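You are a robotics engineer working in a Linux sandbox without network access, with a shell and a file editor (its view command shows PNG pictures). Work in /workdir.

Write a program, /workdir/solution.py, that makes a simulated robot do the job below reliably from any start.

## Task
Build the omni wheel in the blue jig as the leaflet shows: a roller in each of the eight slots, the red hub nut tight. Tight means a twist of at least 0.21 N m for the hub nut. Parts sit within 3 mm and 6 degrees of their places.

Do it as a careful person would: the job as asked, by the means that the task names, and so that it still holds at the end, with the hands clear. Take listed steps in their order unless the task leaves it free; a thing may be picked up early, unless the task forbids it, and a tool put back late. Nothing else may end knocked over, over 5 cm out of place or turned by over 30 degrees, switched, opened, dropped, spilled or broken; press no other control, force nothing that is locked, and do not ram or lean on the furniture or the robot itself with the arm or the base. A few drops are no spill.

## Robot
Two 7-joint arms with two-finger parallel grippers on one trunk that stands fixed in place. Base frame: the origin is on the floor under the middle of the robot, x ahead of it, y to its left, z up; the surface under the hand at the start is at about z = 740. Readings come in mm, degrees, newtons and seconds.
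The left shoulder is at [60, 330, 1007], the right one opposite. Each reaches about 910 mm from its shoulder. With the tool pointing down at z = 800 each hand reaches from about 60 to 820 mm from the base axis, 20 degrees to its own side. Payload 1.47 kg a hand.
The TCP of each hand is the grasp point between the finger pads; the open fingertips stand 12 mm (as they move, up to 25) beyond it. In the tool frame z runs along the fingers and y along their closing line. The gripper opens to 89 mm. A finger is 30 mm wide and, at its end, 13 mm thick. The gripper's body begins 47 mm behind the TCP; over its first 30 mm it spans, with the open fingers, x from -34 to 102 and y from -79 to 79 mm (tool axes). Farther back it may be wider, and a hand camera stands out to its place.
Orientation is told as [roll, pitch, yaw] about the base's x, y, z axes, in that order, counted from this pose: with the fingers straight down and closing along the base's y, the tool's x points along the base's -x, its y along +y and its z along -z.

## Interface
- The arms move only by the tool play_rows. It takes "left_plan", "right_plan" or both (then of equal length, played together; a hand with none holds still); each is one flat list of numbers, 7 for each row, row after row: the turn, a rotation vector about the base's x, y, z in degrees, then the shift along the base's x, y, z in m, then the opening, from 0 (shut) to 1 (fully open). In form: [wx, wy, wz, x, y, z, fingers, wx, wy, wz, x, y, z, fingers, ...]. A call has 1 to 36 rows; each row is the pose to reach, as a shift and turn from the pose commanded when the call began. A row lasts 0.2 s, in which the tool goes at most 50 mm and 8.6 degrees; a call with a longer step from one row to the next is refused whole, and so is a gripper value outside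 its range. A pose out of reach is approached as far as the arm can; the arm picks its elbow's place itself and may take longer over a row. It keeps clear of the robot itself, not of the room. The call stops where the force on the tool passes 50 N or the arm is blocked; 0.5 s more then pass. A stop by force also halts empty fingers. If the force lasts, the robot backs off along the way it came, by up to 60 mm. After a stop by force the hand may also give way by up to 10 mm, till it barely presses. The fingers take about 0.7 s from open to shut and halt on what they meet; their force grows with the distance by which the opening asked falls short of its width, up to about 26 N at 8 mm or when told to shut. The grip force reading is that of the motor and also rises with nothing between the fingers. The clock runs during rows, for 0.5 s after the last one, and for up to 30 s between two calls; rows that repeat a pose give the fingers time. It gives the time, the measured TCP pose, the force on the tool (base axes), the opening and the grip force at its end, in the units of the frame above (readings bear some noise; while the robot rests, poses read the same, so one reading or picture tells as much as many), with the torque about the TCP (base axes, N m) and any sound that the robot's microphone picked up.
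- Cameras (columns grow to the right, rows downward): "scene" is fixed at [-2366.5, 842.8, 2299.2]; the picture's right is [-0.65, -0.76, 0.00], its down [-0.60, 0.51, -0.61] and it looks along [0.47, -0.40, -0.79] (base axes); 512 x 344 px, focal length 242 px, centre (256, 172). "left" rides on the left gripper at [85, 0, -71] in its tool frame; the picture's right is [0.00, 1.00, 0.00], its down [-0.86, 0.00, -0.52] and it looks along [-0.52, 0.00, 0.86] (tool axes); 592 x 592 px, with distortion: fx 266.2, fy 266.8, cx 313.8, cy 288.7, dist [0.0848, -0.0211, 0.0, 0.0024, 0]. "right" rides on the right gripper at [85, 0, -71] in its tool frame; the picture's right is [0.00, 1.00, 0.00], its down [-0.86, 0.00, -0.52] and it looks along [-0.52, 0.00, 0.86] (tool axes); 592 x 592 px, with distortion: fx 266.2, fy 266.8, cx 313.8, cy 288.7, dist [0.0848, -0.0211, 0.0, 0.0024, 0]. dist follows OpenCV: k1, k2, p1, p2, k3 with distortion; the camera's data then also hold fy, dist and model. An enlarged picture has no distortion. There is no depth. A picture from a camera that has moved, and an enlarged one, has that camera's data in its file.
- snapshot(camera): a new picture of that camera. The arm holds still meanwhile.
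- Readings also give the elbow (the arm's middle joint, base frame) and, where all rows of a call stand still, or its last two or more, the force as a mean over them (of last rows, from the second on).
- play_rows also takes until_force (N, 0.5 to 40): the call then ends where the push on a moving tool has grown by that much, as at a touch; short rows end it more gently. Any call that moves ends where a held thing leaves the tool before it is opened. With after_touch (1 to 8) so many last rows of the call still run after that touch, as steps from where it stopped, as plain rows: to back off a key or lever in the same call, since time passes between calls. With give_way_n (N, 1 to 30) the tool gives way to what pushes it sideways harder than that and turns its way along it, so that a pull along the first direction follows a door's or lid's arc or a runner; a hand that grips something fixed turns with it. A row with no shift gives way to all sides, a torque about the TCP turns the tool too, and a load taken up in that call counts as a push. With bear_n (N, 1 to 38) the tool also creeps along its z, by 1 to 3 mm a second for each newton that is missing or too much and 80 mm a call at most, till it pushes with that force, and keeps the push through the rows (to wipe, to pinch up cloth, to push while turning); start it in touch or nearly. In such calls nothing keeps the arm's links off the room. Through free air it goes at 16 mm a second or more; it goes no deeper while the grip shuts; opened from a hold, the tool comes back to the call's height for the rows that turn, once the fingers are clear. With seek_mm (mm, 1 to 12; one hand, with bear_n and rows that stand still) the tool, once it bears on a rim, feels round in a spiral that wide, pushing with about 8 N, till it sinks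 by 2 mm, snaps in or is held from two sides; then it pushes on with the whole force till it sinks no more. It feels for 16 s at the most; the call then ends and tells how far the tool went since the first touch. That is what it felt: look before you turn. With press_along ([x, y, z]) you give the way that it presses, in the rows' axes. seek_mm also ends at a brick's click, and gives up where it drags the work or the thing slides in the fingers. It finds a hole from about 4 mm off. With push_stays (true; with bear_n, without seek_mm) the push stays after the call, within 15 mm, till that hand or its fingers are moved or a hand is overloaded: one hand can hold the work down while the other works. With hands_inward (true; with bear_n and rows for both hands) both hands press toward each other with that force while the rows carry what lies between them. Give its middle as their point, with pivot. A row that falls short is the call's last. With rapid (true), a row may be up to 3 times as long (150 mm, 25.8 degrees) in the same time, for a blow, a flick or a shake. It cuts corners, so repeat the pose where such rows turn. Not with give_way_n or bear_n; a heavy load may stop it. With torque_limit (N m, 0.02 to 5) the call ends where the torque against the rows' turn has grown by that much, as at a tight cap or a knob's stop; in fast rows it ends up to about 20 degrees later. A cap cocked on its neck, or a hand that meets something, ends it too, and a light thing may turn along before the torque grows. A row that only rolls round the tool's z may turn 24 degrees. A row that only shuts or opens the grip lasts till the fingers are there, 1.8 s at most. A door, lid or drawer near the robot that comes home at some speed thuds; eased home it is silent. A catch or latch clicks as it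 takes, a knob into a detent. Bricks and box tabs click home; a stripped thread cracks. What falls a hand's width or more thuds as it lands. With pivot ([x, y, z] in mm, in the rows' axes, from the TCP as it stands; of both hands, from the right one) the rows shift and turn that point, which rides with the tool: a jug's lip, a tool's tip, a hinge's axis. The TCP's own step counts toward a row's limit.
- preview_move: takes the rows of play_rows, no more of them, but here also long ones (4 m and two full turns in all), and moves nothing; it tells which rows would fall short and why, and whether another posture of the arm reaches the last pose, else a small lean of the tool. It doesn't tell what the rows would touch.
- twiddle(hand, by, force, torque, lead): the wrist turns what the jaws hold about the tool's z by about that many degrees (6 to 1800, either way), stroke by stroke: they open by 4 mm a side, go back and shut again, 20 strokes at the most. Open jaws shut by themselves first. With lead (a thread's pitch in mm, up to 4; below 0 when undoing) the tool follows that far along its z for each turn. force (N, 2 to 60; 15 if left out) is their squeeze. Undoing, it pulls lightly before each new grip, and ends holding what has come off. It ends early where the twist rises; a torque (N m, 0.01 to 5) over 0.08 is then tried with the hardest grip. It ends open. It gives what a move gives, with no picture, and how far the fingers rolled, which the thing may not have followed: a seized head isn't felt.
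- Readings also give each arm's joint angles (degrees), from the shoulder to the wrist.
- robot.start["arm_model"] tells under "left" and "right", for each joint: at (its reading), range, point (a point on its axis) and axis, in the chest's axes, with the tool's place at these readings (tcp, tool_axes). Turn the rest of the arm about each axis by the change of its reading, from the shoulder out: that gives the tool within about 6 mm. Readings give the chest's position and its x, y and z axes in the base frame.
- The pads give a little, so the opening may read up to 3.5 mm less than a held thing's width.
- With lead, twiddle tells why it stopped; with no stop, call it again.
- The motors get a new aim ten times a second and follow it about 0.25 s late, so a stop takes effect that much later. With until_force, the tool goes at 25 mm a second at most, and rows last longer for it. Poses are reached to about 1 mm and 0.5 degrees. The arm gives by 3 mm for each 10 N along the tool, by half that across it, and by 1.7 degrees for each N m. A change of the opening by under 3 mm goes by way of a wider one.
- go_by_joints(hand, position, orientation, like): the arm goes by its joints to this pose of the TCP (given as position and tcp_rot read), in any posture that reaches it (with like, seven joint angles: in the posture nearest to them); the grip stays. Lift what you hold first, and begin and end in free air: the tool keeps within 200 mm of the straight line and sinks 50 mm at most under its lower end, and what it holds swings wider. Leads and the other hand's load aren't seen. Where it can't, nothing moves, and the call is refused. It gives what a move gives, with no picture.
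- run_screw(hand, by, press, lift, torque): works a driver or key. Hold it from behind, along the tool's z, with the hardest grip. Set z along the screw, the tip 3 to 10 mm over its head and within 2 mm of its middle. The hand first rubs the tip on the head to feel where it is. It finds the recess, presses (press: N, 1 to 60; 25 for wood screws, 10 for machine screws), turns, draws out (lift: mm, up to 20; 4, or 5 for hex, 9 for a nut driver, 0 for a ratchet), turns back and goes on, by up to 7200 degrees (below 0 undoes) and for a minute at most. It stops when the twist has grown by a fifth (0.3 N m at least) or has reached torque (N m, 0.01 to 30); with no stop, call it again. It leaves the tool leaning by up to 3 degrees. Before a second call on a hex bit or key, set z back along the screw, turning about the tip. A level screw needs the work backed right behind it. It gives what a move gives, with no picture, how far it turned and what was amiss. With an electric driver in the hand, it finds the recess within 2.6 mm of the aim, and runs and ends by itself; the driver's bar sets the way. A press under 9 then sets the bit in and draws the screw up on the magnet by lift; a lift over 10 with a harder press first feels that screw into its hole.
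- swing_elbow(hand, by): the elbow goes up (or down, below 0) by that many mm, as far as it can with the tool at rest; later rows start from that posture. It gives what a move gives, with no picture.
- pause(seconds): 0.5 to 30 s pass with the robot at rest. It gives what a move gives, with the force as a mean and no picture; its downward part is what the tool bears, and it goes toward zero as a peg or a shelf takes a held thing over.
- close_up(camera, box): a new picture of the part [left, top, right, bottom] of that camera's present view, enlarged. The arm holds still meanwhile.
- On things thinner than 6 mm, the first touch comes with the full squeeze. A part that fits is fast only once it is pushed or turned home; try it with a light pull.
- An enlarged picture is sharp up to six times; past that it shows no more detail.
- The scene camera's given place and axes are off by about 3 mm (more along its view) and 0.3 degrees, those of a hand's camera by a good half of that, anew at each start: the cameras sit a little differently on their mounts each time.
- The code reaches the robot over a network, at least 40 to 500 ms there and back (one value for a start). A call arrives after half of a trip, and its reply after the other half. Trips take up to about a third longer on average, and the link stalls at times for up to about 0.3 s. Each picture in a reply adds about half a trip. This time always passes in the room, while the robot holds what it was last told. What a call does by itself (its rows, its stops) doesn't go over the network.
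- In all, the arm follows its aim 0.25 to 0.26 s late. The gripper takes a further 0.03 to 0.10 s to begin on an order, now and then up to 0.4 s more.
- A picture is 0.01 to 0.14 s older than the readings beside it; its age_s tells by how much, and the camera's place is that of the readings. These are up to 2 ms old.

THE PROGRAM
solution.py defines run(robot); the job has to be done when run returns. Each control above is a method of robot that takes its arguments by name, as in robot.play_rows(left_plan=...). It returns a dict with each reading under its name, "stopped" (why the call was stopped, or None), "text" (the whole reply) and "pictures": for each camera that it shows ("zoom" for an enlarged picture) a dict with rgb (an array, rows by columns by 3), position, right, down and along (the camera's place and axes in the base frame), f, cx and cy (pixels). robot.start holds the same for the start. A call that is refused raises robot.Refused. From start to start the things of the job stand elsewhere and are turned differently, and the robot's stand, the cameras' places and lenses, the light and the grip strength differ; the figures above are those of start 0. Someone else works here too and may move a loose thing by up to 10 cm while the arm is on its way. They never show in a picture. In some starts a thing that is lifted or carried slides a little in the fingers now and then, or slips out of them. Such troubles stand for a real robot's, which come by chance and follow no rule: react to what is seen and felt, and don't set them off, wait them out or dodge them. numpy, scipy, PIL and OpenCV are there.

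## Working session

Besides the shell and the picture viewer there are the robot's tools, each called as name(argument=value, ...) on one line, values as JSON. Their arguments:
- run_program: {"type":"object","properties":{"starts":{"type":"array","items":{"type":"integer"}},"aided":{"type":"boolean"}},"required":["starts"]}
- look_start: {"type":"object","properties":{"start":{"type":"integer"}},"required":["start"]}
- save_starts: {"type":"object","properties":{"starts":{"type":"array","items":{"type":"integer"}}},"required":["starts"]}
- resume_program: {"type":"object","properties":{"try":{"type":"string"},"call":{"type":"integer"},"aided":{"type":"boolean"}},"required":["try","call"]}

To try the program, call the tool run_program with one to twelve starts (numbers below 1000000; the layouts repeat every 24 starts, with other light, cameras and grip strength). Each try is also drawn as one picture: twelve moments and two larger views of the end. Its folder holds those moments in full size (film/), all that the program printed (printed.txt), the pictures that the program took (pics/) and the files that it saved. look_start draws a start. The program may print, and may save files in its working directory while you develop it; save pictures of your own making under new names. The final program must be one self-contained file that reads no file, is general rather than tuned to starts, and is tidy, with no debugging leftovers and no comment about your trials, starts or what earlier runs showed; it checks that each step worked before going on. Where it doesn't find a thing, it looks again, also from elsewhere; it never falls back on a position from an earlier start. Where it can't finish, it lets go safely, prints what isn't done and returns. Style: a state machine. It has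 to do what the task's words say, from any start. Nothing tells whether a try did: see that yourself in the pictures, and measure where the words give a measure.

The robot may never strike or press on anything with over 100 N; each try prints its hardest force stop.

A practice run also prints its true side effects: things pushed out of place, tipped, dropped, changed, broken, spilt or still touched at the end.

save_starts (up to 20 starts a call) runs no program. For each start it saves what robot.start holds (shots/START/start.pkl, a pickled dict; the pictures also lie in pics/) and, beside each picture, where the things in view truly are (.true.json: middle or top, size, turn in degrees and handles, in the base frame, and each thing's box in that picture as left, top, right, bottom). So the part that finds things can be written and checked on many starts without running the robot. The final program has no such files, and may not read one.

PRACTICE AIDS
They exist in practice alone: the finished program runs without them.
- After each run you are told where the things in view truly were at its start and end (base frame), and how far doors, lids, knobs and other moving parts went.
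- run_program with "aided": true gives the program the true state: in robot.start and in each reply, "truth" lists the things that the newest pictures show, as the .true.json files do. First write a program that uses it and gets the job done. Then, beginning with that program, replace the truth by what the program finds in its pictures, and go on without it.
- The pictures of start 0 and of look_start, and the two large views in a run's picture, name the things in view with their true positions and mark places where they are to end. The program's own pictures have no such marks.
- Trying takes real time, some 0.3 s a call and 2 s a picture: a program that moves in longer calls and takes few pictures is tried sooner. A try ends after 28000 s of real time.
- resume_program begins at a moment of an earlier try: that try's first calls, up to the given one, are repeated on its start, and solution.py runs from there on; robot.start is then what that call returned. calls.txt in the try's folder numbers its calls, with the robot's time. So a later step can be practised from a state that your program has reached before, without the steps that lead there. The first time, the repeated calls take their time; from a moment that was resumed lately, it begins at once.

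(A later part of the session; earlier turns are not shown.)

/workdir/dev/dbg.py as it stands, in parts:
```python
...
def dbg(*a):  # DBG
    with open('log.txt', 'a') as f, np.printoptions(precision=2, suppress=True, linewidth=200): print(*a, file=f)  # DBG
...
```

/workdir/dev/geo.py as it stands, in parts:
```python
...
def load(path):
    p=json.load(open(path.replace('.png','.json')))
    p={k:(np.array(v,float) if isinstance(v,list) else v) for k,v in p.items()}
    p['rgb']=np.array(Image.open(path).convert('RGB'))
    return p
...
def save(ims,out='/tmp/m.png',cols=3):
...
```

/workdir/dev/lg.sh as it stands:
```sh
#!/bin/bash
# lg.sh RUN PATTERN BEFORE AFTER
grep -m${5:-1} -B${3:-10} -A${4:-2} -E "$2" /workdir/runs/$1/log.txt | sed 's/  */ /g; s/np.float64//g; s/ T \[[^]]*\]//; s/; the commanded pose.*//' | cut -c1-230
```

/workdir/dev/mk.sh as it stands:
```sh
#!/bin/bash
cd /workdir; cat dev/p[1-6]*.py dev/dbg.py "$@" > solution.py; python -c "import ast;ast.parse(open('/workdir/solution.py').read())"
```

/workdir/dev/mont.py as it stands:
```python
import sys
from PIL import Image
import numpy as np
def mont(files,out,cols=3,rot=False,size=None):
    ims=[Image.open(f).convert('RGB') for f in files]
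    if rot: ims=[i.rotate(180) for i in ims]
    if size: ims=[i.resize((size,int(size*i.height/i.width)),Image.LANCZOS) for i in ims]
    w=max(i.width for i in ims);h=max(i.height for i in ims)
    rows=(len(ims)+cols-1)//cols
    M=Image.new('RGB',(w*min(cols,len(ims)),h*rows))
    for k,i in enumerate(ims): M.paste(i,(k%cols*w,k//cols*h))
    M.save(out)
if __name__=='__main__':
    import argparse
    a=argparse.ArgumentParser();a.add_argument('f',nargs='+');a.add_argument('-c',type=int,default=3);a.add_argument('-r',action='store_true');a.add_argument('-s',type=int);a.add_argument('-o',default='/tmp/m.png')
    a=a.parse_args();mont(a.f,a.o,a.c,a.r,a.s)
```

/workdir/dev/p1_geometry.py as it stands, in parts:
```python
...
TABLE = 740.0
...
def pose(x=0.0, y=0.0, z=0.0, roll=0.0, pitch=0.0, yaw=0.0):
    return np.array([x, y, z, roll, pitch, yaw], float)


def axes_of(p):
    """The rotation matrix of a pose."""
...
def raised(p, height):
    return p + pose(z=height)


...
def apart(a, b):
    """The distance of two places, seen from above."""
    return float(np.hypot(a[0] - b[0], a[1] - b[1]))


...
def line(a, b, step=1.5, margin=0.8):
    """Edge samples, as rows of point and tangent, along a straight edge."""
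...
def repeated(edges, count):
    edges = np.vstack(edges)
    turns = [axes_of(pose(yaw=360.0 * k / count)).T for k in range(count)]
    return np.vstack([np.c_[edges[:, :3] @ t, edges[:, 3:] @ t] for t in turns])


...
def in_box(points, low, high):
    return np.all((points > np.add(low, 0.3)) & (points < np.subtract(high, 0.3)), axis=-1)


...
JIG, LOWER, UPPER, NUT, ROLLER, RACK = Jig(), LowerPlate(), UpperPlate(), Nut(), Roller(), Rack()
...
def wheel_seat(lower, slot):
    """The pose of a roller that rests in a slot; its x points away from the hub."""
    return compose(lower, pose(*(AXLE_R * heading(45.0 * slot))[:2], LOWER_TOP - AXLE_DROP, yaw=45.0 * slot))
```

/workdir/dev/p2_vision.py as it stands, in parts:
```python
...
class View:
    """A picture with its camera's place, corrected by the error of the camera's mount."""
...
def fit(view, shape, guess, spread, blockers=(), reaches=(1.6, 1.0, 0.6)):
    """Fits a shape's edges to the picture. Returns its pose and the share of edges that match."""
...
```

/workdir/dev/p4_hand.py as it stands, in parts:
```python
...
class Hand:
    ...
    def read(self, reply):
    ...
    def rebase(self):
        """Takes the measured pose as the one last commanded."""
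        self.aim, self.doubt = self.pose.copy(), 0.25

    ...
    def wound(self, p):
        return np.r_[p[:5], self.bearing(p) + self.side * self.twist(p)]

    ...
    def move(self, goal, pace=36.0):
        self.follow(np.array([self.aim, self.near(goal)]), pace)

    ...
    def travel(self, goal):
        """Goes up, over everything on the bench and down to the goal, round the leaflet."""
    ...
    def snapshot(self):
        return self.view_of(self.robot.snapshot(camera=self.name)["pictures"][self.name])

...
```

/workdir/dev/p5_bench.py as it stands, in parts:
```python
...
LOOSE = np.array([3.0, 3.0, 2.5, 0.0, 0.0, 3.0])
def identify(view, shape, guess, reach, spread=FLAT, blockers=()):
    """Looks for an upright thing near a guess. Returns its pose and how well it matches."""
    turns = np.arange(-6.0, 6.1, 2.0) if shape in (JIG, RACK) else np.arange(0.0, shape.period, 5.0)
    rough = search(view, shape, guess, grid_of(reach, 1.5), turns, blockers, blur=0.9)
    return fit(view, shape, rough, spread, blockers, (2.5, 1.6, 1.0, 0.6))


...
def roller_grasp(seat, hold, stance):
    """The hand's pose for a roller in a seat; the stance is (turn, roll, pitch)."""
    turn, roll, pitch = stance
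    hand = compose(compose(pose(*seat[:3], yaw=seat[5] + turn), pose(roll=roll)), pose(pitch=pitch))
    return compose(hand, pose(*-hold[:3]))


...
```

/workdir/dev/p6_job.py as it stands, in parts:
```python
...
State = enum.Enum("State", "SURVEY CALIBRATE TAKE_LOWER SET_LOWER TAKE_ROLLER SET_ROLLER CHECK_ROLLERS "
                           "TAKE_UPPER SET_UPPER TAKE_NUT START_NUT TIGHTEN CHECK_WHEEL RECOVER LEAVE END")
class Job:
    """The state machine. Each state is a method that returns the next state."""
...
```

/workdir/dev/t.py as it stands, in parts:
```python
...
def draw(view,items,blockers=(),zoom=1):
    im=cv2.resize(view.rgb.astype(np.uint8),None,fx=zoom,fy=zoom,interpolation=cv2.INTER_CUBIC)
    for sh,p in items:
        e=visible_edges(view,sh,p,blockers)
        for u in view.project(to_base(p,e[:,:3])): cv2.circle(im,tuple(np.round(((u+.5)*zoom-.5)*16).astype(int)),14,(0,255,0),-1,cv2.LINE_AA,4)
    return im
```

```bash
cd /workdir; dev/lg.sh 014_start4 "TROUBLE" 22 4; cat runs/014_start5/printed.txt; ls runs/014_start5/film
```

```text
 #12 20.5 l [ 420. 420. 1000. 0. 0. 54.] err [-0.5 0.4 -0.6 -0.1 -0.4 -0.3] F [0. 0. 0.6] w 89.0 
 #13 24.0 r [718.3 -15.7 889. 8.2 -13.8 -2.8] err [-0.4 0.1 0.7 0.1 0. 0. ] F [-0.7 0. 0.3] w 88.7 
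 #15 29.1 r [678.6 -1.9 857.5 0. -0. -91.9] err [-0.1 -0.4 -0. 0.3 -0.2 0.2] F [-1. 0.6 0.6] w 88.7 
 #17 34.6 r [ 622. 36.2 877. 0. -0. -211.9] err [ 0.7 -0.5 -0. -0.3 0.2 0.2] F [ 0.1 0.2 -0.2] w 88.7 
 #19 39.2 r [ 680.2 3.4 857.5 0. -0. -301.9] err [-0.5 0.5 0.3 0.1 -0.1 0.1] F [ 0. -0.2 -0.7] w 88.7 
calibrate right [680.31 -0.41 740.02 -0. 0. -0.12] [-0.42 -0.02 -3.03 -0.16 -0.06 -0.01] 0.9736841917037964
 #21 44.9 r [ 420. -420. 1000. 0. 0. -334.] err [-0.5 0.4 -0.7 -0.1 0. -0.3] F [-0.5 -0.1 -0.1] w 88.7 
 #22 49.4 l [718.3 17.7 889. -8.2 -13.8 3. ] err [ 0.3 -0.8 0.5 0.1 0.5 0.2] F [0.2 0.9 0.6] w 89.0 
 #24 54.5 l [678.6 3.8 857.5 0. -0. 92. ] err [ 0. 0.6 -0.1 -0.1 -0.4 0.1] F [ 0. -0.4 0. ] w 89.0 
 #26 59.9 l [622.1 -34.4 877. 0. -0. 212. ] err [-0.2 0.5 0.1 0.1 0. -0.1] F [0.7 0.6 0.1] w 89.0 
 #28 64.5 l [680.2 -1.4 857.5 0. -0. 302. ] err [-0.1 -1. -0.2 0. 0.3 -0.1] F [-0.3 -0.5 -0.3] w 89.0 
calibrate left [681.6 -0.29 740.03 0. 0. -0.02] [-2.05 1.38 3.63 -0.3 -0.05 0.19] 0.9983552694320679
STATE TAKE_LOWER 29
 #30 68.1 l [549.7 -57.3 833.3 0. 0. 260. ] err [0.1 0.4 0.1 0. 0.1 0.1] F [ 0.6 0.5 -0.6] w 31.6 
pick lower plate [549.66 -57.34 740. -0. -0. 3.03] [553.06 -58.49 740.32 -0. -0. 2.81] 0.89
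 #32 71.2 l [553.1 -58.5 805.6 0. 0. 260. ] err [-0.2 0.3 -0.2 0. 0.1 0.1] F [ 0.1 0.5 -0.9] w 31.6 
 #33 73.0 l [553.1 -58.5 791.6 0. 0. 260. ] err [-0.1 -0.2 -0.1 0. 0.1 0.1] F [ 0.3 0.3 -0.5] w 31.6 {'until_force': 5.0} 
 #34 74.8 l [553. -58.6 791.6 0. 0. 260. ] err [ 0.1 0.1 -0.1 0.2 -0.4 0.1] F [0.1 0.3 0.5] w 15.6 
 #35 76.7 l [553.1 -58.5 806.5 0.1 -0.1 260.1] err [-0.7 -0.3 -0. 0. -0.3 0. ] F [-0.5 0.1 -0.6] w 15.6 
STATE SET_LOWER 35
 #36 81.3 l [681.4 -0.2 834.2 -0. 0.1 167.3] err [ 1. -1.2 3.1 0. 0.3 -0.3] F [-0.7 0.3 3. ] w 11.6 
load lower plate [ -0.13 0.02 -51.18 -0.1 0.02 102.71] -> [ -0.22 -0.25 -51.01 -0.11 -0.05 102.21] 0.15
TROUBLE the lower plate cannot be made out in the fingers
STATE RECOVER 37
STILL HOLDING
SET_ROLLER: the right arm did not get through: stopped in row 10 (right hand): the held thing left the tool; the commanded pose is now the measured one
TAKE_ROLLER: no roller is left in the racks
TAKE_ROLLER: no roller is left in the racks
TAKE_ROLLER: no roller is left in the racks
Not done: 1 rollers, the upper plate, the hub nut, tightening, the last check
00_0s.png
01_20s.png
02_47s.png
03_70s.png
04_88s.png
05_106s.png
06_140s.png
07_171s.png
08_202s.png
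09_239s.png
10_284s.png
11_324s.png
```

```bash
cd /workdir; ls runs/014_start5/pics | tail -n +50 | grep png | tr '\n' ' '; head -70 runs/014_start5/calls.txt | tail -25 | cut -c1-200; python dev/mont.py runs/014_start5/pics/066_left.png runs/014_start5/pics/071_right.png runs/014_start5/film/04_88s.png runs/014_start4/k0037_load.jpg -c 2 -s 640
```

```text
066_left.png 071_right.png 077_left.png 078_right.png 079_zoom.png 080_zoom.png 081_zoom.png 082_zoom.png 086_zoom.png 093_zoom.png 099_zoom.png 102_zoom.png 109_zoom.png 114_zoom.png 117_zoom.png 124_zoom.png 129_zoom.png 132_zoom.png 139_zoom.png 144_zoom.png 147_zoom.png 153_zoom.png 159_zoom.png 161_zoom.png 168_zoom.png 174_zoom.png 176_zoom.png 183_zoom.png 188_zoom.png 192_left.png 197_right.png 200_left.png 201_right.png 202_zoom.png 203_zoom.png 204_zoom.png 206_zoom.png 210_left.png 214_right.png 217_left.png 218_right.png 219_zoom.png 220_zoom.png 221_zoom.png 223_zoom.png 46 86.2 s play_rows
47 87.6 s play_rows
48 89.4 s play_rows
49 91.9 s play_rows
50 93.0 s pause
51 94.5 s play_rows
52 96.1 s play_rows
53 96.1 s snapshot
54 97.2 s pause
55 98.8 s play_rows
56 100.5 s play_rows
57 100.6 s snapshot
58 106.2 s play_rows
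59 111.7 s play_rows
60 115.3 s play_rows
61 115.4 s snapshot
62 115.5 s snapshot
63 117.3 s close_up
64 118.5 s close_up
65 120.6 s close_up
66 121.2 s close_up
67 125.0 s play_rows
68 128.7 s play_rows
69 128.8 s close_up
70 130.8 s play_rows
```

View /tmp/m.png

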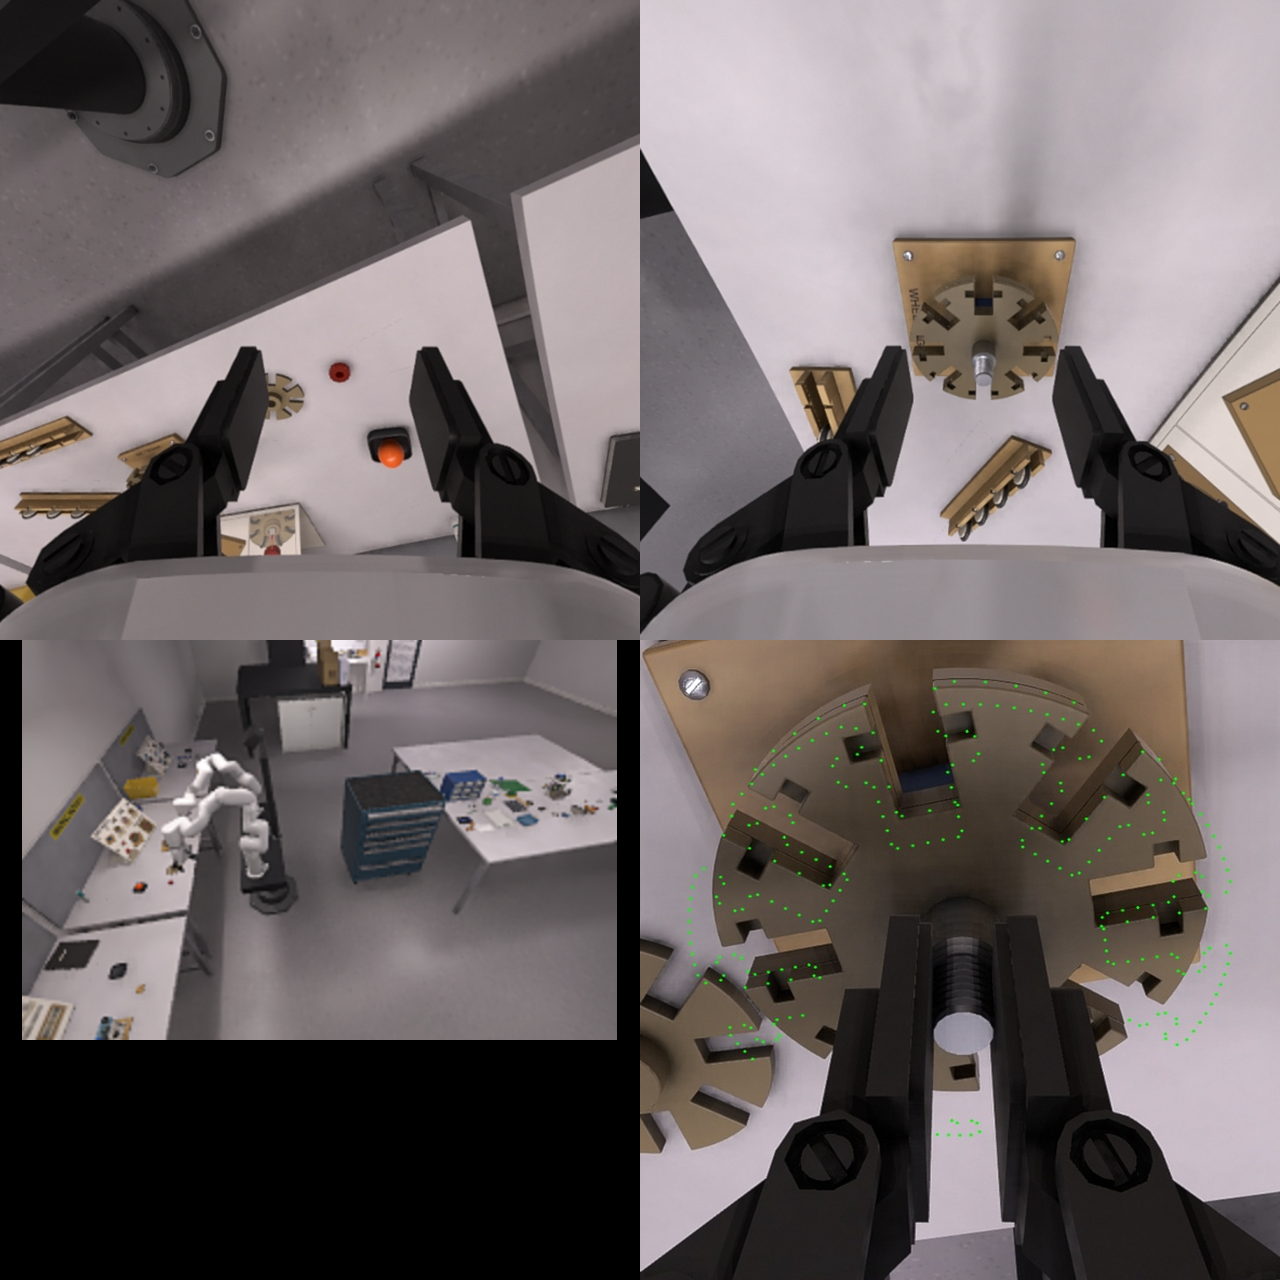

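```bash
cd /workdir; cat > /tmp/x.py <<'EOF'

def _set_roller(self):
    transfer, hand = self.transfer, self.transfer.hand
    n = len(self.filled)
    goal = hand.wound(roller_grasp(wheel_seat(self.wheel, transfer.slot), hand.load.hold, transfer.setting))
    height, pace = [(88, 36), (62, 18)][n % 2]
    level = TABLE + height + 13.85 - hand.load.hold[2]
    hand.move(raised(hand.aim, level - hand.aim[2]))
    goal[2] = level
    count = int(max(apart(goal, hand.aim) / pace, abs(goal[5] - hand.aim[5]) / 8)) + 2
    poses = np.linspace(hand.aim, goal, count)[1:][:34]
    k = int(RNG.integers(0, max(1, len(poses) - 1)))
    rows, start = [], axes_of(hand.aim).T
    for i, p in enumerate(poses):
        turn = Rotation.from_matrix(axes_of(p) @ start).as_rotvec(degrees=True)
        rows += [*turn, *(p[:3] - hand.aim[:3]) / 1000, 0.0 if i < k else 0.2]
    reply = self.robot.play_rows(**{hand.name + "_plan": [float(v) for v in rows]})
    hand.read(reply); hand.rebase(); hand.load = None; hand.opening = 89
    at = poses[min(k, len(poses) - 1)]
    hand.travel(pose(560, -120, 1010, 0, 0, -10))
    r = self.robot.pause(seconds=3)
    out = self.robot.snapshot(camera=hand.name)
    sc = self.robot.snapshot(camera='scene')
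    dbg('DROP', n, height, pace, at, 'heard' in reply['text'], [l for l in r['text'].split('\n') if 'heard' in l])
    for t in out.get('truth', []):
        if 'roller' in str(t).lower(): dbg('   T', t)
    pickle.dump((out, hand.pose, hand.width, hand.mount, np.median(hand.offsets, axis=0), sc.get('truth')), open(f'drop{n}.pkl', 'wb'))
    self.filled.add(transfer.slot)
    return State.TAKE_ROLLER if len(self.filled) < 8 else State.LEAVE
RNG = np.random.default_rng(1)
Job.set_roller = _set_roller
_mw = Job.measure_wheel
EOF
dev/mk.sh /tmp/x.py
```

```text
(no output)
```

run_program(starts=[0,3], aided=true)

```text
start 0: the program ran to its end; ended at 315 s after 163 calls; force stops 0; side effects: ow roller4 on the floor; picture: runs/015_start0/film.png
truly, at the start (base frame, mm): lower spoke plate middle [581.0, -4.0, 766.0], turned -58.0 degrees; upper spoke plate middle [581.0, 156.0, 748.0], turned 59.0 degrees; wheel roller middle [538.0, -123.0, 761.0], turned 7.0 degrees; wheel roller middle [544.0, -167.0, 761.0], turned 7.0 degrees; wheel roller middle [549.0, -211.0, 761.0], turned 7.0 degrees; wheel roller middle [555.0, -254.0, 761.0], turned 7.0 degrees; wheel roller middle [666.0, -126.0, 761.0], turned 13.0 degrees; wheel roller middle [676.0, -169.0, 761.0], turned 13.0 degrees; wheel roller middle [686.0, -212.0, 761.0], turned 13.0 degrees; wheel roller middle [696.0, -255.0, 761.0], turned 13.0 degrees; hub nut middle [717.0, 331.0, 746.0], turned -79.0 degrees; roller rack middle [546.0, -189.0, 751.0], turned -83.0 degrees; roller rack middle [681.0, -191.0, 751.0], turned -77.0 degrees; leaflet middle [968.0, -79.0, 873.0], turned -70.0 degrees
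truly, at the end (base frame, mm): lower spoke plate middle [680.0, 50.0, 789.0], turned 0.0 degrees; upper spoke plate middle [581.0, 156.0, 748.0], turned 59.0 degrees; wheel roller middle [648.0, -91.0, 754.0], turned -139.0 degrees; wheel roller middle [646.0, 32.0, 796.0], turned 4.0 degrees; wheel roller middle [543.0, -198.0, 772.0], turned 40.0 degrees; wheel roller middle [569.0, -101.0, 750.0], turned 169.0 degrees; wheel roller middle [664.0, -84.0, 753.0], turned 9.0 degrees; wheel roller middle [745.0, -173.0, 750.0], turned -144.0 degrees; wheel roller middle [750.0, 27.0, 750.0], turned 0.0 degrees; hub nut middle [717.0, 331.0, 746.0], turned -79.0 degrees; roller rack middle [546.0, -189.0, 751.0], turned -83.0 degrees; roller rack middle [681.0, -190.0, 751.0], turned -77.0 degrees
TAKE_ROLLER: no roller is left in the racks
Not done: the upper plate, the hub nut, tightening, the last check

start 3: the program ran to its end; ended at 382 s after 160 calls; force stops 0; side effects: ow roller3 on the floor; picture: runs/015_start3/film.png
truly, at the start (base frame, mm): lower spoke plate middle [638.0, -67.0, 766.0], turned 85.0 degrees; upper spoke plate middle [802.0, -72.0, 748.0], turned -116.0 degrees; wheel roller middle [606.0, -271.0, 761.0], turned -16.0 degrees; wheel roller middle [594.0, -314.0, 761.0], turned -16.0 degrees; wheel roller middle [582.0, -356.0, 761.0], turned -16.0 degrees; wheel roller middle [569.0, -398.0, 761.0], turned -16.0 degrees; wheel roller middle [747.0, -355.0, 761.0], turned 3.0 degrees; wheel roller middle [749.0, -399.0, 761.0], turned 3.0 degrees; wheel roller middle [751.0, -443.0, 761.0], turned 3.0 degrees; wheel roller middle [753.0, -487.0, 761.0], turned 3.0 degrees; roller rack middle [588.0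, -335.0, 751.0], turned -106.0 degrees; roller rack middle [750.0, -421.0, 751.0], turned -87.0 degrees
truly, at the end (base frame, mm): lower spoke plate middle [680.0, -150.0, 789.0], turned 180.0 degrees; wheel roller middle [656.0, -246.0, 750.0], turned -170.0 degrees; wheel roller middle [610.0, -199.0, 750.0], turned -180.0 degrees; wheel roller middle [604.0, -227.0, 750.0], turned 45.0 degrees; wheel roller middle [703.0, -254.0, 750.0], turned 104.0 degrees; wheel roller middle [680.0, -371.0, 750.0], turned 71.0 degrees; wheel roller middle [650.0, -466.0, 754.0], turned 2.0 degrees; wheel roller middle [877.0, -317.0, 750.0], turned 44.0 degrees; hub nut middle [700.0, 304.0, 746.0], turned 25.0 degrees; roller rack middle [588.0, -334.0, 751.0], turned -106.0 degrees; roller rack middle [749.0, -421.0, 751.0], turned -87.0 degrees
Not done: the upper plate, the hub nut, tightening, the last check
```

```bash
cd /workdir; grep -A3 DROP runs/015_start0/log.txt | cut -c1-330 | head -12; grep DROP runs/015_start[03]/log.txt | cut -c1-200; python - <<'EOF'
import pickle,numpy as np
from PIL import Image
for s in (0,3):
    import glob
    fs=sorted(glob.glob(f'runs/015_start{s}/drop*.pkl'))
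    o=pickle.load(open(fs[-1],'rb'))
    Image.fromarray(o[0]['pictures']['right']['rgb']).save(f'/tmp/d{s}.png')
    for t in o[0]['truth'][:30]:
        if 'wheel roller' in str(t): print(t)
EOF
python dev/mont.py /tmp/d0.png /tmp/d3.png -c 2 -s 900
```

```text
DROP 0 88 36 [ 609.45  -57.68  870.93    0.07    0.01 -266.61] False []
   T {'name': 'wheel roller', 'centre': [657.0, -73.0, 750.0], 'size': [21.0, 28.0, 28.0], 'yaw': -49.0, 'tilt': 64, 'foot_top_z': [730.0, 769.0]}
   T {'name': 'wheel roller', 'centre': [544.0, -167.0, 761.0], 'size': [21.0, 28.0, 28.0], 'yaw': 7.0, 'tilt': 11, 'foot_top_z': [745.0, 777.0]}
   T {'name': 'wheel roller', 'centre': [549.0, -211.0, 761.0], 'size': [21.0, 28.0, 28.0], 'yaw': 7.0, 'tilt': 11, 'foot_top_z': [745.0, 777.0]}
--
DROP 1 62 18 [ 657.48  -44.99  844.85   -0.06    0.03 -109.3 ] False []
   T {'name': 'wheel roller', 'centre': [650.0, -75.0, 750.0], 'size': [21.0, 28.0, 28.0], 'yaw': -107.0, 'tilt': 62, 'foot_top_z': [730.0, 769.0]}
   T {'name': 'wheel roller', 'centre': [544.0, -167.0, 761.0], 'size': [21.0, 28.0, 28.0], 'yaw': 7.0, 'tilt': 11, 'foot_top_z': [745.0, 777.0]}
   T {'name': 'wheel roller', 'centre': [549.0, -211.0, 761.0], 'size': [21.0, 28.0, 28.0], 'yaw': 7.0, 'tilt': 11, 'foot_top_z': [745.0, 777.0]}
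--
DROP 2 88 36 [649.61 -15.71 870.77   0.     0.   -23.23] False []
   T {'name': 'wheel roller', 'centre': [649.0, -92.0, 754.0], 'size': [21.0, 28.0, 28.0], 'yaw': -140.0, 'tilt': 15, 'foot_top_z': [736.0, 772.0]}
runs/015_start0/log.txt:DROP 0 88 36 [ 609.45  -57.68  870.93    0.07    0.01 -266.61] False []
runs/015_start0/log.txt:DROP 1 62 18 [ 657.48  -44.99  844.85   -0.06    0.03 -109.3 ] False []
runs/015_start0/log.txt:DROP 2 88 36 [649.61 -15.71 870.77   0.     0.   -23.23] False []
runs/015_start0/log.txt:DROP 3 62 18 [643.26  62.77 844.38   1.86  -0.02 -47.77] False []
runs/015_start0/log.txt:DROP 4 88 36 [ 564.67 -174.15  873.15   -0.08    1.76  -88.2 ] False []
runs/015_start0/log.txt:DROP 5 62 18 [ 694.48 -169.23  846.97   -0.04   -2.97  -62.49] False []
runs/015_start0/log.txt:DROP 6 88 36 [654.44  23.41 873.23   1.68  12.79 -88.27] False []
runs/015_start0/log.txt:DROP 7 62 18 [708.09   2.57 846.36   1.96 -14.98 -47.74] False []
runs/015_start3/log.txt:DROP 0 88 36 [ 643.52 -231.03  870.66    0.     -0.05  -97.99] False []
runs/015_start3/log.txt:DROP 1 62 18 [ 640.74 -203.17  844.66   -0.03    0.09  -97.42] False []
runs/015_start3/log.txt:DROP 2 88 36 [ 627.76 -238.32  870.87   -0.03   -0.06 -125.29] False []
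runs/015_start3/log.txt:DROP 3 62 18 [ 713.87 -197.11  843.97   -0.01    0.01  -49.21] False []
runs/015_start3/log.txt:DROP 4 88 36 [ 584.99 -366.95  870.59    0.08   -0.03 -109.04] True []
runs/015_start3/log.txt:DROP 5 62 18 [ 730.9  -349.94  844.66   -0.01    0.14  -79.9 ] False []
runs/015_start3/log.txt:DROP 6 88 36 [ 656.93 -198.78  870.86   -0.01    0.   -164.46] False []
runs/015_start3/log.txt:DROP 7 62 18 [ 724.46 -167.61  844.63    0.     -0.   -175.09] False []
{'name': 'wheel roller', 'centre': [648.0, -91.0, 754.0], 'size': [21.0, 28.0, 28.0], 'yaw': -139.0, 'tilt': 18, 'foot_top_z': [735.0, 772.0]}
{'name': 'wheel roller', 'centre': [646.0, 32.0, 796.0], 'size': [21.0, 28.0, 28.0], 'yaw': 4.0, 'tilt': 97, 'foot_top_z': [778.0, 814.0]}
{'name': 'wheel roller', 'centre': [543.0, -198.0, 772.0], 'size': [21.0, 28.0, 28.0], 'yaw': 40.0, 'tilt': 70, 'foot_top_z': [751.0, 793.0]}
{'name': 'wheel roller', 'centre': [569.0, -101.0, 750.0], 'size': [21.0, 28.0, 28.0], 'yaw': 169.0, 'tilt': 108, 'foot_top_z': [730.0, 769.0]}
{'name': 'wheel roller', 'centre': [664.0, -84.0, 753.0], 'size': [21.0, 28.0, 28.0], 'yaw': 9.0, 'tilt': 141, 'foot_top_z': [731.0, 775.0]}
{'name': 'wheel roller', 'centre': [745.0, -173.0, 750.0], 'size': [21.0, 28.0, 28.0], 'yaw': -144.0, 'tilt': 95, 'foot_top_z': [732.0, 768.0]}
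{'name': 'wheel roller', 'centre': [750.0, 27.0, 750.0], 'size': [21.0, 28.0, 28.0], 'yaw': 0.0, 'tilt': 56, 'foot_top_z': [733.0, 767.0]}
{'name': 'wheel roller', 'centre': [656.0, -246.0, 750.0], 'size': [21.0, 28.0, 28.0], 'yaw': -170.0, 'tilt': 123, 'foot_top_z': [732.0, 768.0]}
{'name': 'wheel roller', 'centre': [610.0, -199.0, 750.0], 'size': [21.0, 28.0, 28.0], 'yaw': -180.0, 'tilt': 84, 'foot_top_z': [732.0, 768.0]}
{'name': 'wheel roller', 'centre': [604.0, -227.0, 750.0], 'size': [21.0, 28.0, 28.0], 'yaw': 45.0, 'tilt': 123, 'foot_top_z': [732.0, 768.0]}
{'name': 'wheel roller', 'centre': [703.0, -254.0, 750.0], 'size': [21.0, 28.0, 28.0], 'yaw': 104.0, 'tilt': 109, 'foot_top_z': [730.0, 769.0]}
{'name': 'wheel roller', 'centre': [680.0, -371.0, 750.0], 'size': [21.0, 28.0, 28.0], 'yaw': 71.0, 'tilt': 83, 'foot_top_z': [732.0, 768.0]}
{'name': 'wheel roller', 'centre': [650.0, -466.0, 754.0], 'size': [21.0, 28.0, 28.0], 'yaw': 2.0, 'tilt': 54, 'foot_top_z': [734.0, 774.0]}
{'name': 'wheel roller', 'centre': [877.0, -317.0, 750.0], 'size': [21.0, 28.0, 28.0], 'yaw': 44.0, 'tilt': 83, 'foot_top_z': [732.0, 768.0]}
```

View /tmp/m.png

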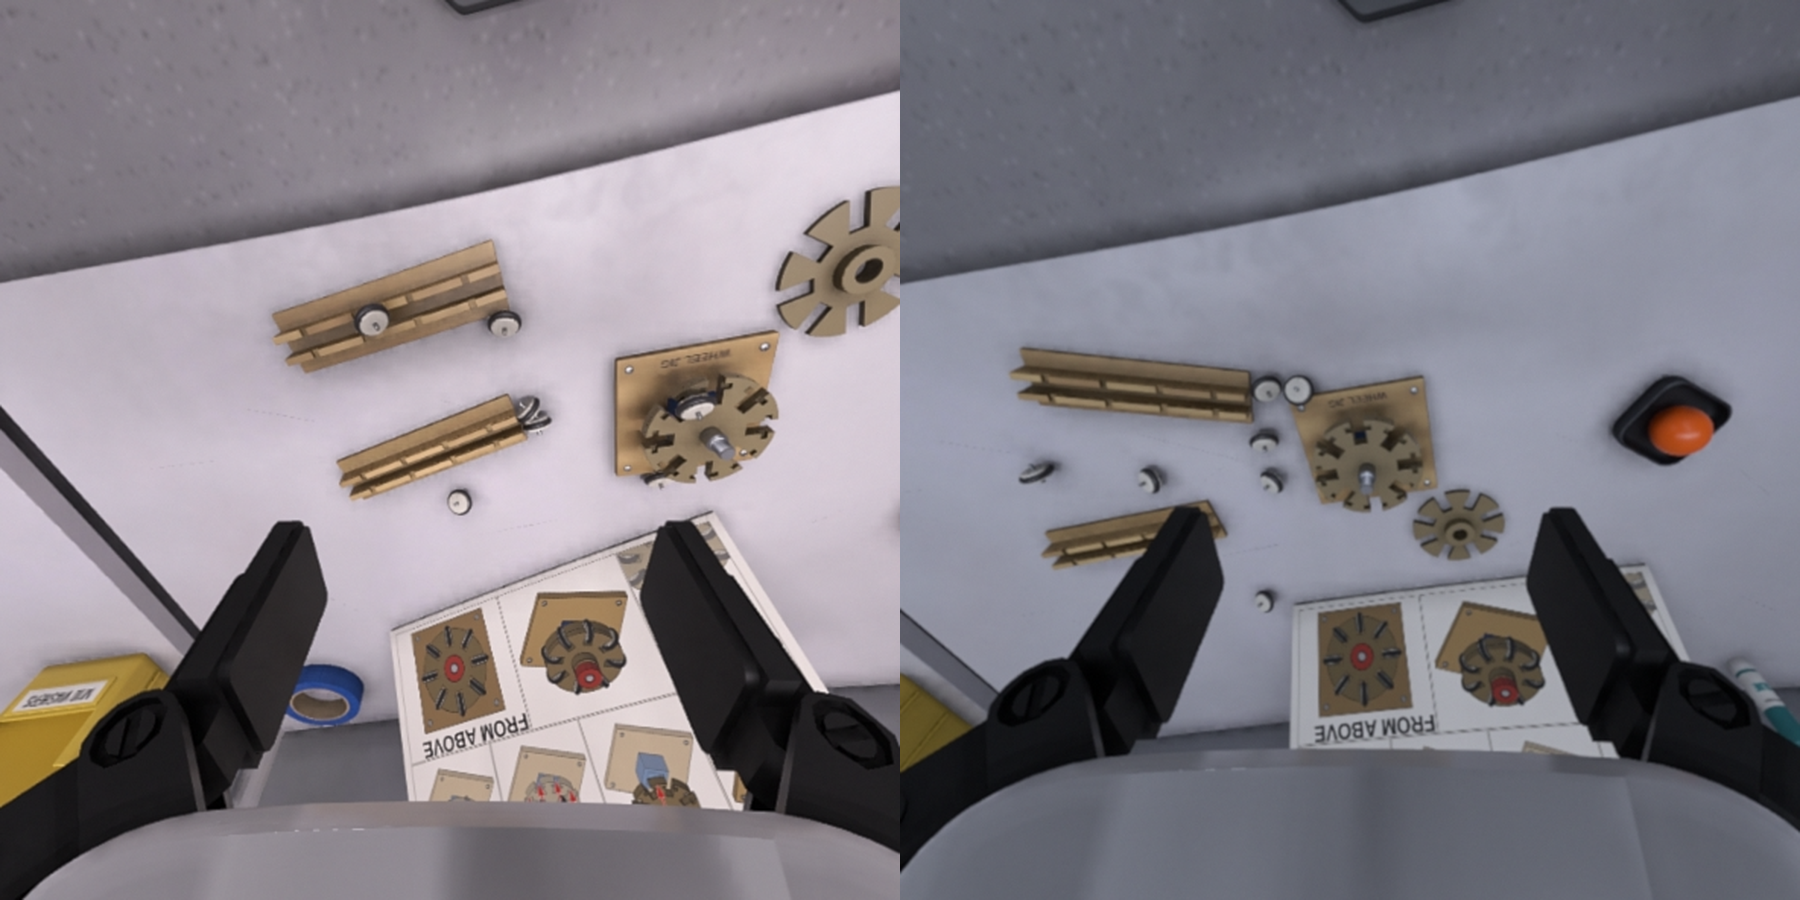

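```bash
cd /workdir; python - <<'EOF'
import pickle,glob,re
for s in (0,3):
    drops=[l.strip() for l in open(f'runs/015_start{s}/log.txt') if l.startswith('DROP')]
    for f,d in zip(sorted(glob.glob(f'runs/015_start{s}/drop*.pkl')),drops):
        o=pickle.load(open(f,'rb'))
        print(re.sub(' +',' ',d)[:42],'|',[(*map(int,t['centre']),int(t['yaw'])) for t in o[0]['truth'] if t['name']=='wheel roller' and t['centre'][2]!=761])
EOF
```

```text
DROP 0 88 36 [ 609.45 -57.68 870.93 0.07 0 | [(657, -73, 750, -49)]
DROP 1 62 18 [ 657.48 -44.99 844.85 -0.06  | [(650, -75, 750, -107), (182, 337, 10, -13)]
DROP 2 88 36 [649.61 -15.71 870.77 0. 0. - | [(649, -92, 754, -140), (182, 337, 10, -13), (664, -86, 753, 6)]
DROP 3 62 18 [643.26 62.77 844.38 1.86 -0. | [(649, -92, 754, -140), (646, 32, 796, 4), (182, 337, 10, -13), (664, -86, 753, 6)]
DROP 4 88 36 [ 564.67 -174.15 873.15 -0.08 | [(649, -92, 754, -140), (646, 32, 796, 4), (543, -198, 772, 40), (182, 337, 10, -13), (664, -86, 753, 6)]
DROP 5 62 18 [ 694.48 -169.23 846.97 -0.04 | [(649, -92, 754, -139), (646, 32, 796, 4), (543, -198, 772, 40), (182, 337, 10, -13), (664, -86, 753, 7), (745, -173, 750, -144)]
DROP 6 88 36 [654.44 23.41 873.23 1.68 12. | [(649, -92, 754, -139), (646, 32, 796, 4), (543, -198, 772, 40), (569, -101, 750, 169), (182, 337, 10, -13), (664, -86, 753, 7), (745, -173, 750, -144)]
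DROP 7 62 18 [708.09 2.57 846.36 1.96 -14. | [(648, -91, 754, -139), (646, 32, 796, 4), (543, -198, 772, 40), (569, -101, 750, 169), (664, -84, 753, 9), (745, -173, 750, -144), (750, 27, 750, 0)]
DROP 0 88 36 [ 643.52 -231.03 870.66 0. -0 | [(656, -246, 750, -170)]
DROP 1 62 18 [ 640.74 -203.17 844.66 -0.03 | [(656, -246, 750, -170), (610, -199, 750, -180)]
DROP 2 88 36 [ 627.76 -238.32 870.87 -0.03 | [(656, -246, 750, -170), (610, -199, 750, -180), (604, -227, 750, 45)]
DROP 3 62 18 [ 713.87 -197.11 843.97 -0.01 | [(656, -246, 750, -170), (610, -199, 750, -180), (604, -227, 750, 45), (703, -254, 750, 104)]
DROP 4 88 36 [ 584.99 -366.95 870.59 0.08  | [(656, -246, 750, -170), (610, -199, 750, -180), (604, -227, 750, 45), (1062, -822, 10, 114), (703, -254, 750, 104)]
DROP 5 62 18 [ 730.9 -349.94 844.66 -0.01  | [(656, -246, 750, -170), (610, -199, 750, -180), (604, -227, 750, 45), (703, -254, 750, 104), (680, -371, 750, 71)]
DROP 6 88 36 [ 656.93 -198.78 870.86 -0.01 | [(656, -246, 750, -170), (610, -199, 750, -180), (604, -227, 750, 45), (703, -254, 750, 104), (680, -371, 750, 71), (650, -466, 754, 2)]
DROP 7 62 18 [ 724.46 -167.61 844.63 0. -0 | [(656, -246, 750, -170), (610, -199, 750, -180), (604, -227, 750, 45), (703, -254, 750, 104), (680, -371, 750, 71), (650, -466, 754, 2), (877, -317, 750, 44)]
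```

```bash
cd /workdir; cat dev/t.py; python - <<'EOF'
import pickle
L=pickle.load(open('/workdir/dev/layouts.pkl','rb'))
print(type(L), L[2] if not isinstance(L,dict) else L[2])
EOF
grep -h -E "^(leaflet|calibrate|scan)" runs/014_start6/log.txt | head -12 | sed 's/  */ /g'; ls runs/014_start6/pics | head -14 | tr '\n' ' '
```

```text
import sys,pickle,json,os; sys.path.insert(0,'/workdir/dev')
import geo
from geo import load,save
for f in sorted(os.listdir('/workdir/dev')):
    if f.startswith('p') and f[1].isdigit() and f.endswith('.py'): exec(compile(open('/workdir/dev/'+f).read(),f,'exec'))
np.set_printoptions(linewidth=200,suppress=True,precision=2)
def draw(view,items,blockers=(),zoom=1):
    im=cv2.resize(view.rgb.astype(np.uint8),None,fx=zoom,fy=zoom,interpolation=cv2.INTER_CUBIC)
    for sh,p in items:
        e=visible_edges(view,sh,p,blockers)
        for u in view.project(to_base(p,e[:,:3])): cv2.circle(im,tuple(np.round(((u+.5)*zoom-.5)*16).astype(int)),14,(0,255,0),-1,cv2.LINE_AA,4)
    return im
<class 'dict'> [{'name': 'lower spoke plate', 'centre': [569.0, 221.0, 766.0], 'size': [99.0, 99.0, 52.0], 'yaw': 165.0, 'tilt': 0, 'foot_top_z': [740.0, 792.0], 'box': [562, 273, 634, 333]}, {'name': 'upper spoke plate', 'centre': [551.0, 35.0, 748.0], 'size': [99.0, 99.0, 16.0], 'yaw': -123.0, 'tilt': 0, 'foot_top_z': [740.0, 756.0], 'box': [437, 258, 509, 316]}, {'name': 'wheel roller', 'centre': [570.0, -146.0, 761.0], 'size': [21.0, 28.0, 28.0], 'yaw': 9.0, 'tilt': 11, 'foot_top_z': [745.0, 777.0], 'box': [346, 299, 364, 311]}, {'name': 'wheel roller', 'centre': [577.0, -189.0, 761.0], 'size': [21.0, 28.0, 28.0], 'yaw': 9.0, 'tilt': 11, 'foot_top_z': [745.0, 777.0], 'box': [319, 302, 336, 315]}, {'name': 'wheel roller', 'centre': [584.0, -232.0, 761.0], 'size':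 [21.0, 28.0, 28.0], 'yaw': 9.0, 'tilt': 11, 'foot_top_z': [745.0, 777.0], 'box': [292, 306, 309, 319]}, {'name': 'wheel roller', 'centre': [592.0, -276.0, 761.0], 'size': [21.0, 28.0, 28.0], 'yaw': 9.0, 'tilt': 11, 'foot_top_z': [745.0, 777.0], 'box': [265, 310, 282, 322]}, {'name': 'wheel roller', 'centre': [713.0, -113.0, 761.0], 'size': [21.0, 28.0, 28.0], 'yaw': 14.0, 'tilt': 11, 'foot_top_z': [745.0, 777.0], 'box': [359, 365, 375, 375]}, {'name': 'wheel roller', 'centre': [723.0, -156.0, 761.0], 'size': [21.0, 28.0, 28.0], 'yaw': 14.0, 'tilt': 11, 'foot_top_z': [745.0, 777.0], 'box': [336, 368, 351, 379]}, {'name': 'wheel roller', 'centre': [734.0, -198.0, 761.0], 'size': [21.0, 28.0, 28.0], 'yaw': 14.0, 'tilt': 11, 'foot_top_z': [745.0, 777.0], 'box': [313, 372, 328, 383]}, {'name': 'wheel roller', 'centre': [745.0, -241.0, 761.0], 'size': [21.0, 28.0, 28.0], 'yaw': 14.0, 'tilt': 11, 'foot_top_z': [745.0, 777.0], 'box': [291, 376, 305, 387]}, {'name': 'hub nut', 'centre': [742.0, 308.0, 746.0], 'size': [32.0, 32.0, 13.0], 'yaw': 101.0, 'tilt': 0, 'foot_top_z': [740.0, 753.0], 'box': [585, 371, 611, 388]}, {'name': 'roller rack', 'centre': [581.0, -211.0, 751.0], 'size': [184.0, 52.0, 23.0], 'yaw': -81.0, 'tilt': 0, 'foot_top_z': [740.0, 763.0], 'box': [256, 282, 372, 324]}, {'name': 'roller rack', 'centre': [729.0, -177.0, 751.0], 'size': [184.0, 52.0, 23.0], 'yaw': -76.0, 'tilt': 0, 'foot_top_z': [740.0, 763.0], 'box': [282, 348, 382, 388]}]
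leaflet [892.56 -3. 740. 0. 0. 10.5 ]
scan left jig [681.1 -49.44] [682.82 -50.21 737.64 0. 0. 0.06] [1.0]
scan left rack [ 751.58 -203.85] [ 749.91 -200.1 745.74 -0. -0. -65.63] [0.53]
scan left rack [659.1 -12.86] [ 646.82 -11.64 740.82 0. 0. -179.95] [0.19]
scan left rack [717.4 -69.15] [718.86 -79.91 741.49 -0. -0. -90.01] [0.25]
scan left rack [ 723.44 -149.57] [ 732.22 -159.02 743.57 -0. -0. -65.64] [0.37]
scan left upper plate [645.22 179.39] [653.09 181.53 739.04 0. 0. 17.74] [0.28, 0.92]
scan left lower plate [608.11 -55. ] [606.52 -55.02 738.47 -0. -0. 42.18] [0.88, 0.25]
scan left hub nut [806.8 24.15] [808.81 23.76 736.41 0. 0. 19.53] [0.82]
scan right rack [ 751.58 -210.3 ] [ 754.48 -208.38 740.08 0. -0. -65.88] [0.59]
scan right rack [ 634.98 -308.81] [ 638.13 -307.92 739.3 0. 0. -94.25] [0.71]
calibrate left [680.93 -49.85 740. 0. 0. -0.09] [ 0.66 -0.59 -1.49 -0.19 -0.08 0.09] 1.0
000_left.json 000_left.png 000_right.json 000_right.png 000_scene.json 000_scene.png 003_left.json 003_left.png 004_right.json 004_right.png 005_zoom.json 005_zoom.png 007_zoom.json 007_zoom.png 
```

```bash
cd /workdir; cat > /tmp/b.py <<'EOF'
exec(open('/workdir/dev/t.py').read())
class Board(Shape):
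    def __init__(s,h,t): s.h,s.t=h,t
    def edges(s,eye): return repeated([line([s.h,-s.h,s.t],[s.h,s.h,s.t],3.0),line([s.h,-s.h,0],[s.h,s.h,0],3.0),line([s.h,s.h,0],[s.h,s.h,s.t],1.0)],4)
    def contains(s,p): return in_box(p,[-s.h,-s.h,0],[s.h,s.h,s.t])
v=View(load('runs/014_start3/pics/005_zoom'))
print(v.eye)
ims=[]
import glob
for f in ['runs/014_start6/pics/005_zoom','runs/014_start5/pics/005_zoom','runs/014_start3/pics/005_zoom']:
    v=View(load(f))
    y={'6':-50,'5':-50,'3':-150}[f[14]]
    j,q=identify(v,JIG,pose(680,y,740),10,LOOSE)
    res=[]
    for h in (54,55,56,57,58,60):
        for t in (4,5,6,7,8,10):
            res.append((round(fit(v,Board(h,t),j,[.05,.05,.05,0,0,.1],[(JIG,j)],(0.8,))[1],2),h,t))
    print(j,q,sorted(res)[::-1][:4])
    b=max(res); ims.append(draw(v,[(Board(*b[1:]),j),(JIG,j)]))
save(np.hstack(ims))
EOF
grep -n "def load" -A8 dev/geo.py; python /tmp/b.py
```

```text
3:def load(path):
4-    p=json.load(open(path.replace('.png','.json')))
5-    p={k:(np.array(v,float) if isinstance(v,list) else v) for k,v in p.items()}
6-    p['rgb']=np.array(Image.open(path).convert('RGB'))
7-    return p
8-def project(pic,P):
9-    d=np.asarray(P,float)-pic['position']
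10-    z=d@pic['along']; x=d@pic['right']/z; y=d@pic['down']/z
11-    if pic.get('dist') is not None:Traceback (most recent call last):
  File "/tmp/b.py", line 6, in <module>
    v=View(load('runs/014_start3/pics/005_zoom'))
           ~~~~^^^^^^^^^^^^^^^^^^^^^^^^^^^^^^^^^
  File "/workdir/dev/geo.py", line 4, in load
    p=json.load(open(path.replace('.png','.json')))
                ~~~~^^^^^^^^^^^^^^^^^^^^^^^^^^^^^^
FileNotFoundError: [Errno 2] No such file or directory: 'runs/014_start3/pics/005_zoom'
```

```bash
cd /workdir; sed -i "s/005_zoom'/005_zoom.png'/g" /tmp/b.py; python /tmp/b.py
```

```text
Traceback (most recent call last):
  File "/tmp/b.py", line 6, in <module>
    v=View(load('runs/014_start3/pics/005_zoom.png'))
           ~~~~^^^^^^^^^^^^^^^^^^^^^^^^^^^^^^^^^^^^^
  File "/workdir/dev/geo.py", line 4, in load
    p=json.load(open(path.replace('.png','.json')))
                ~~~~^^^^^^^^^^^^^^^^^^^^^^^^^^^^^^
FileNotFoundError: [Errno 2] No such file or directory: 'runs/014_start3/pics/005_zoom.json'
```

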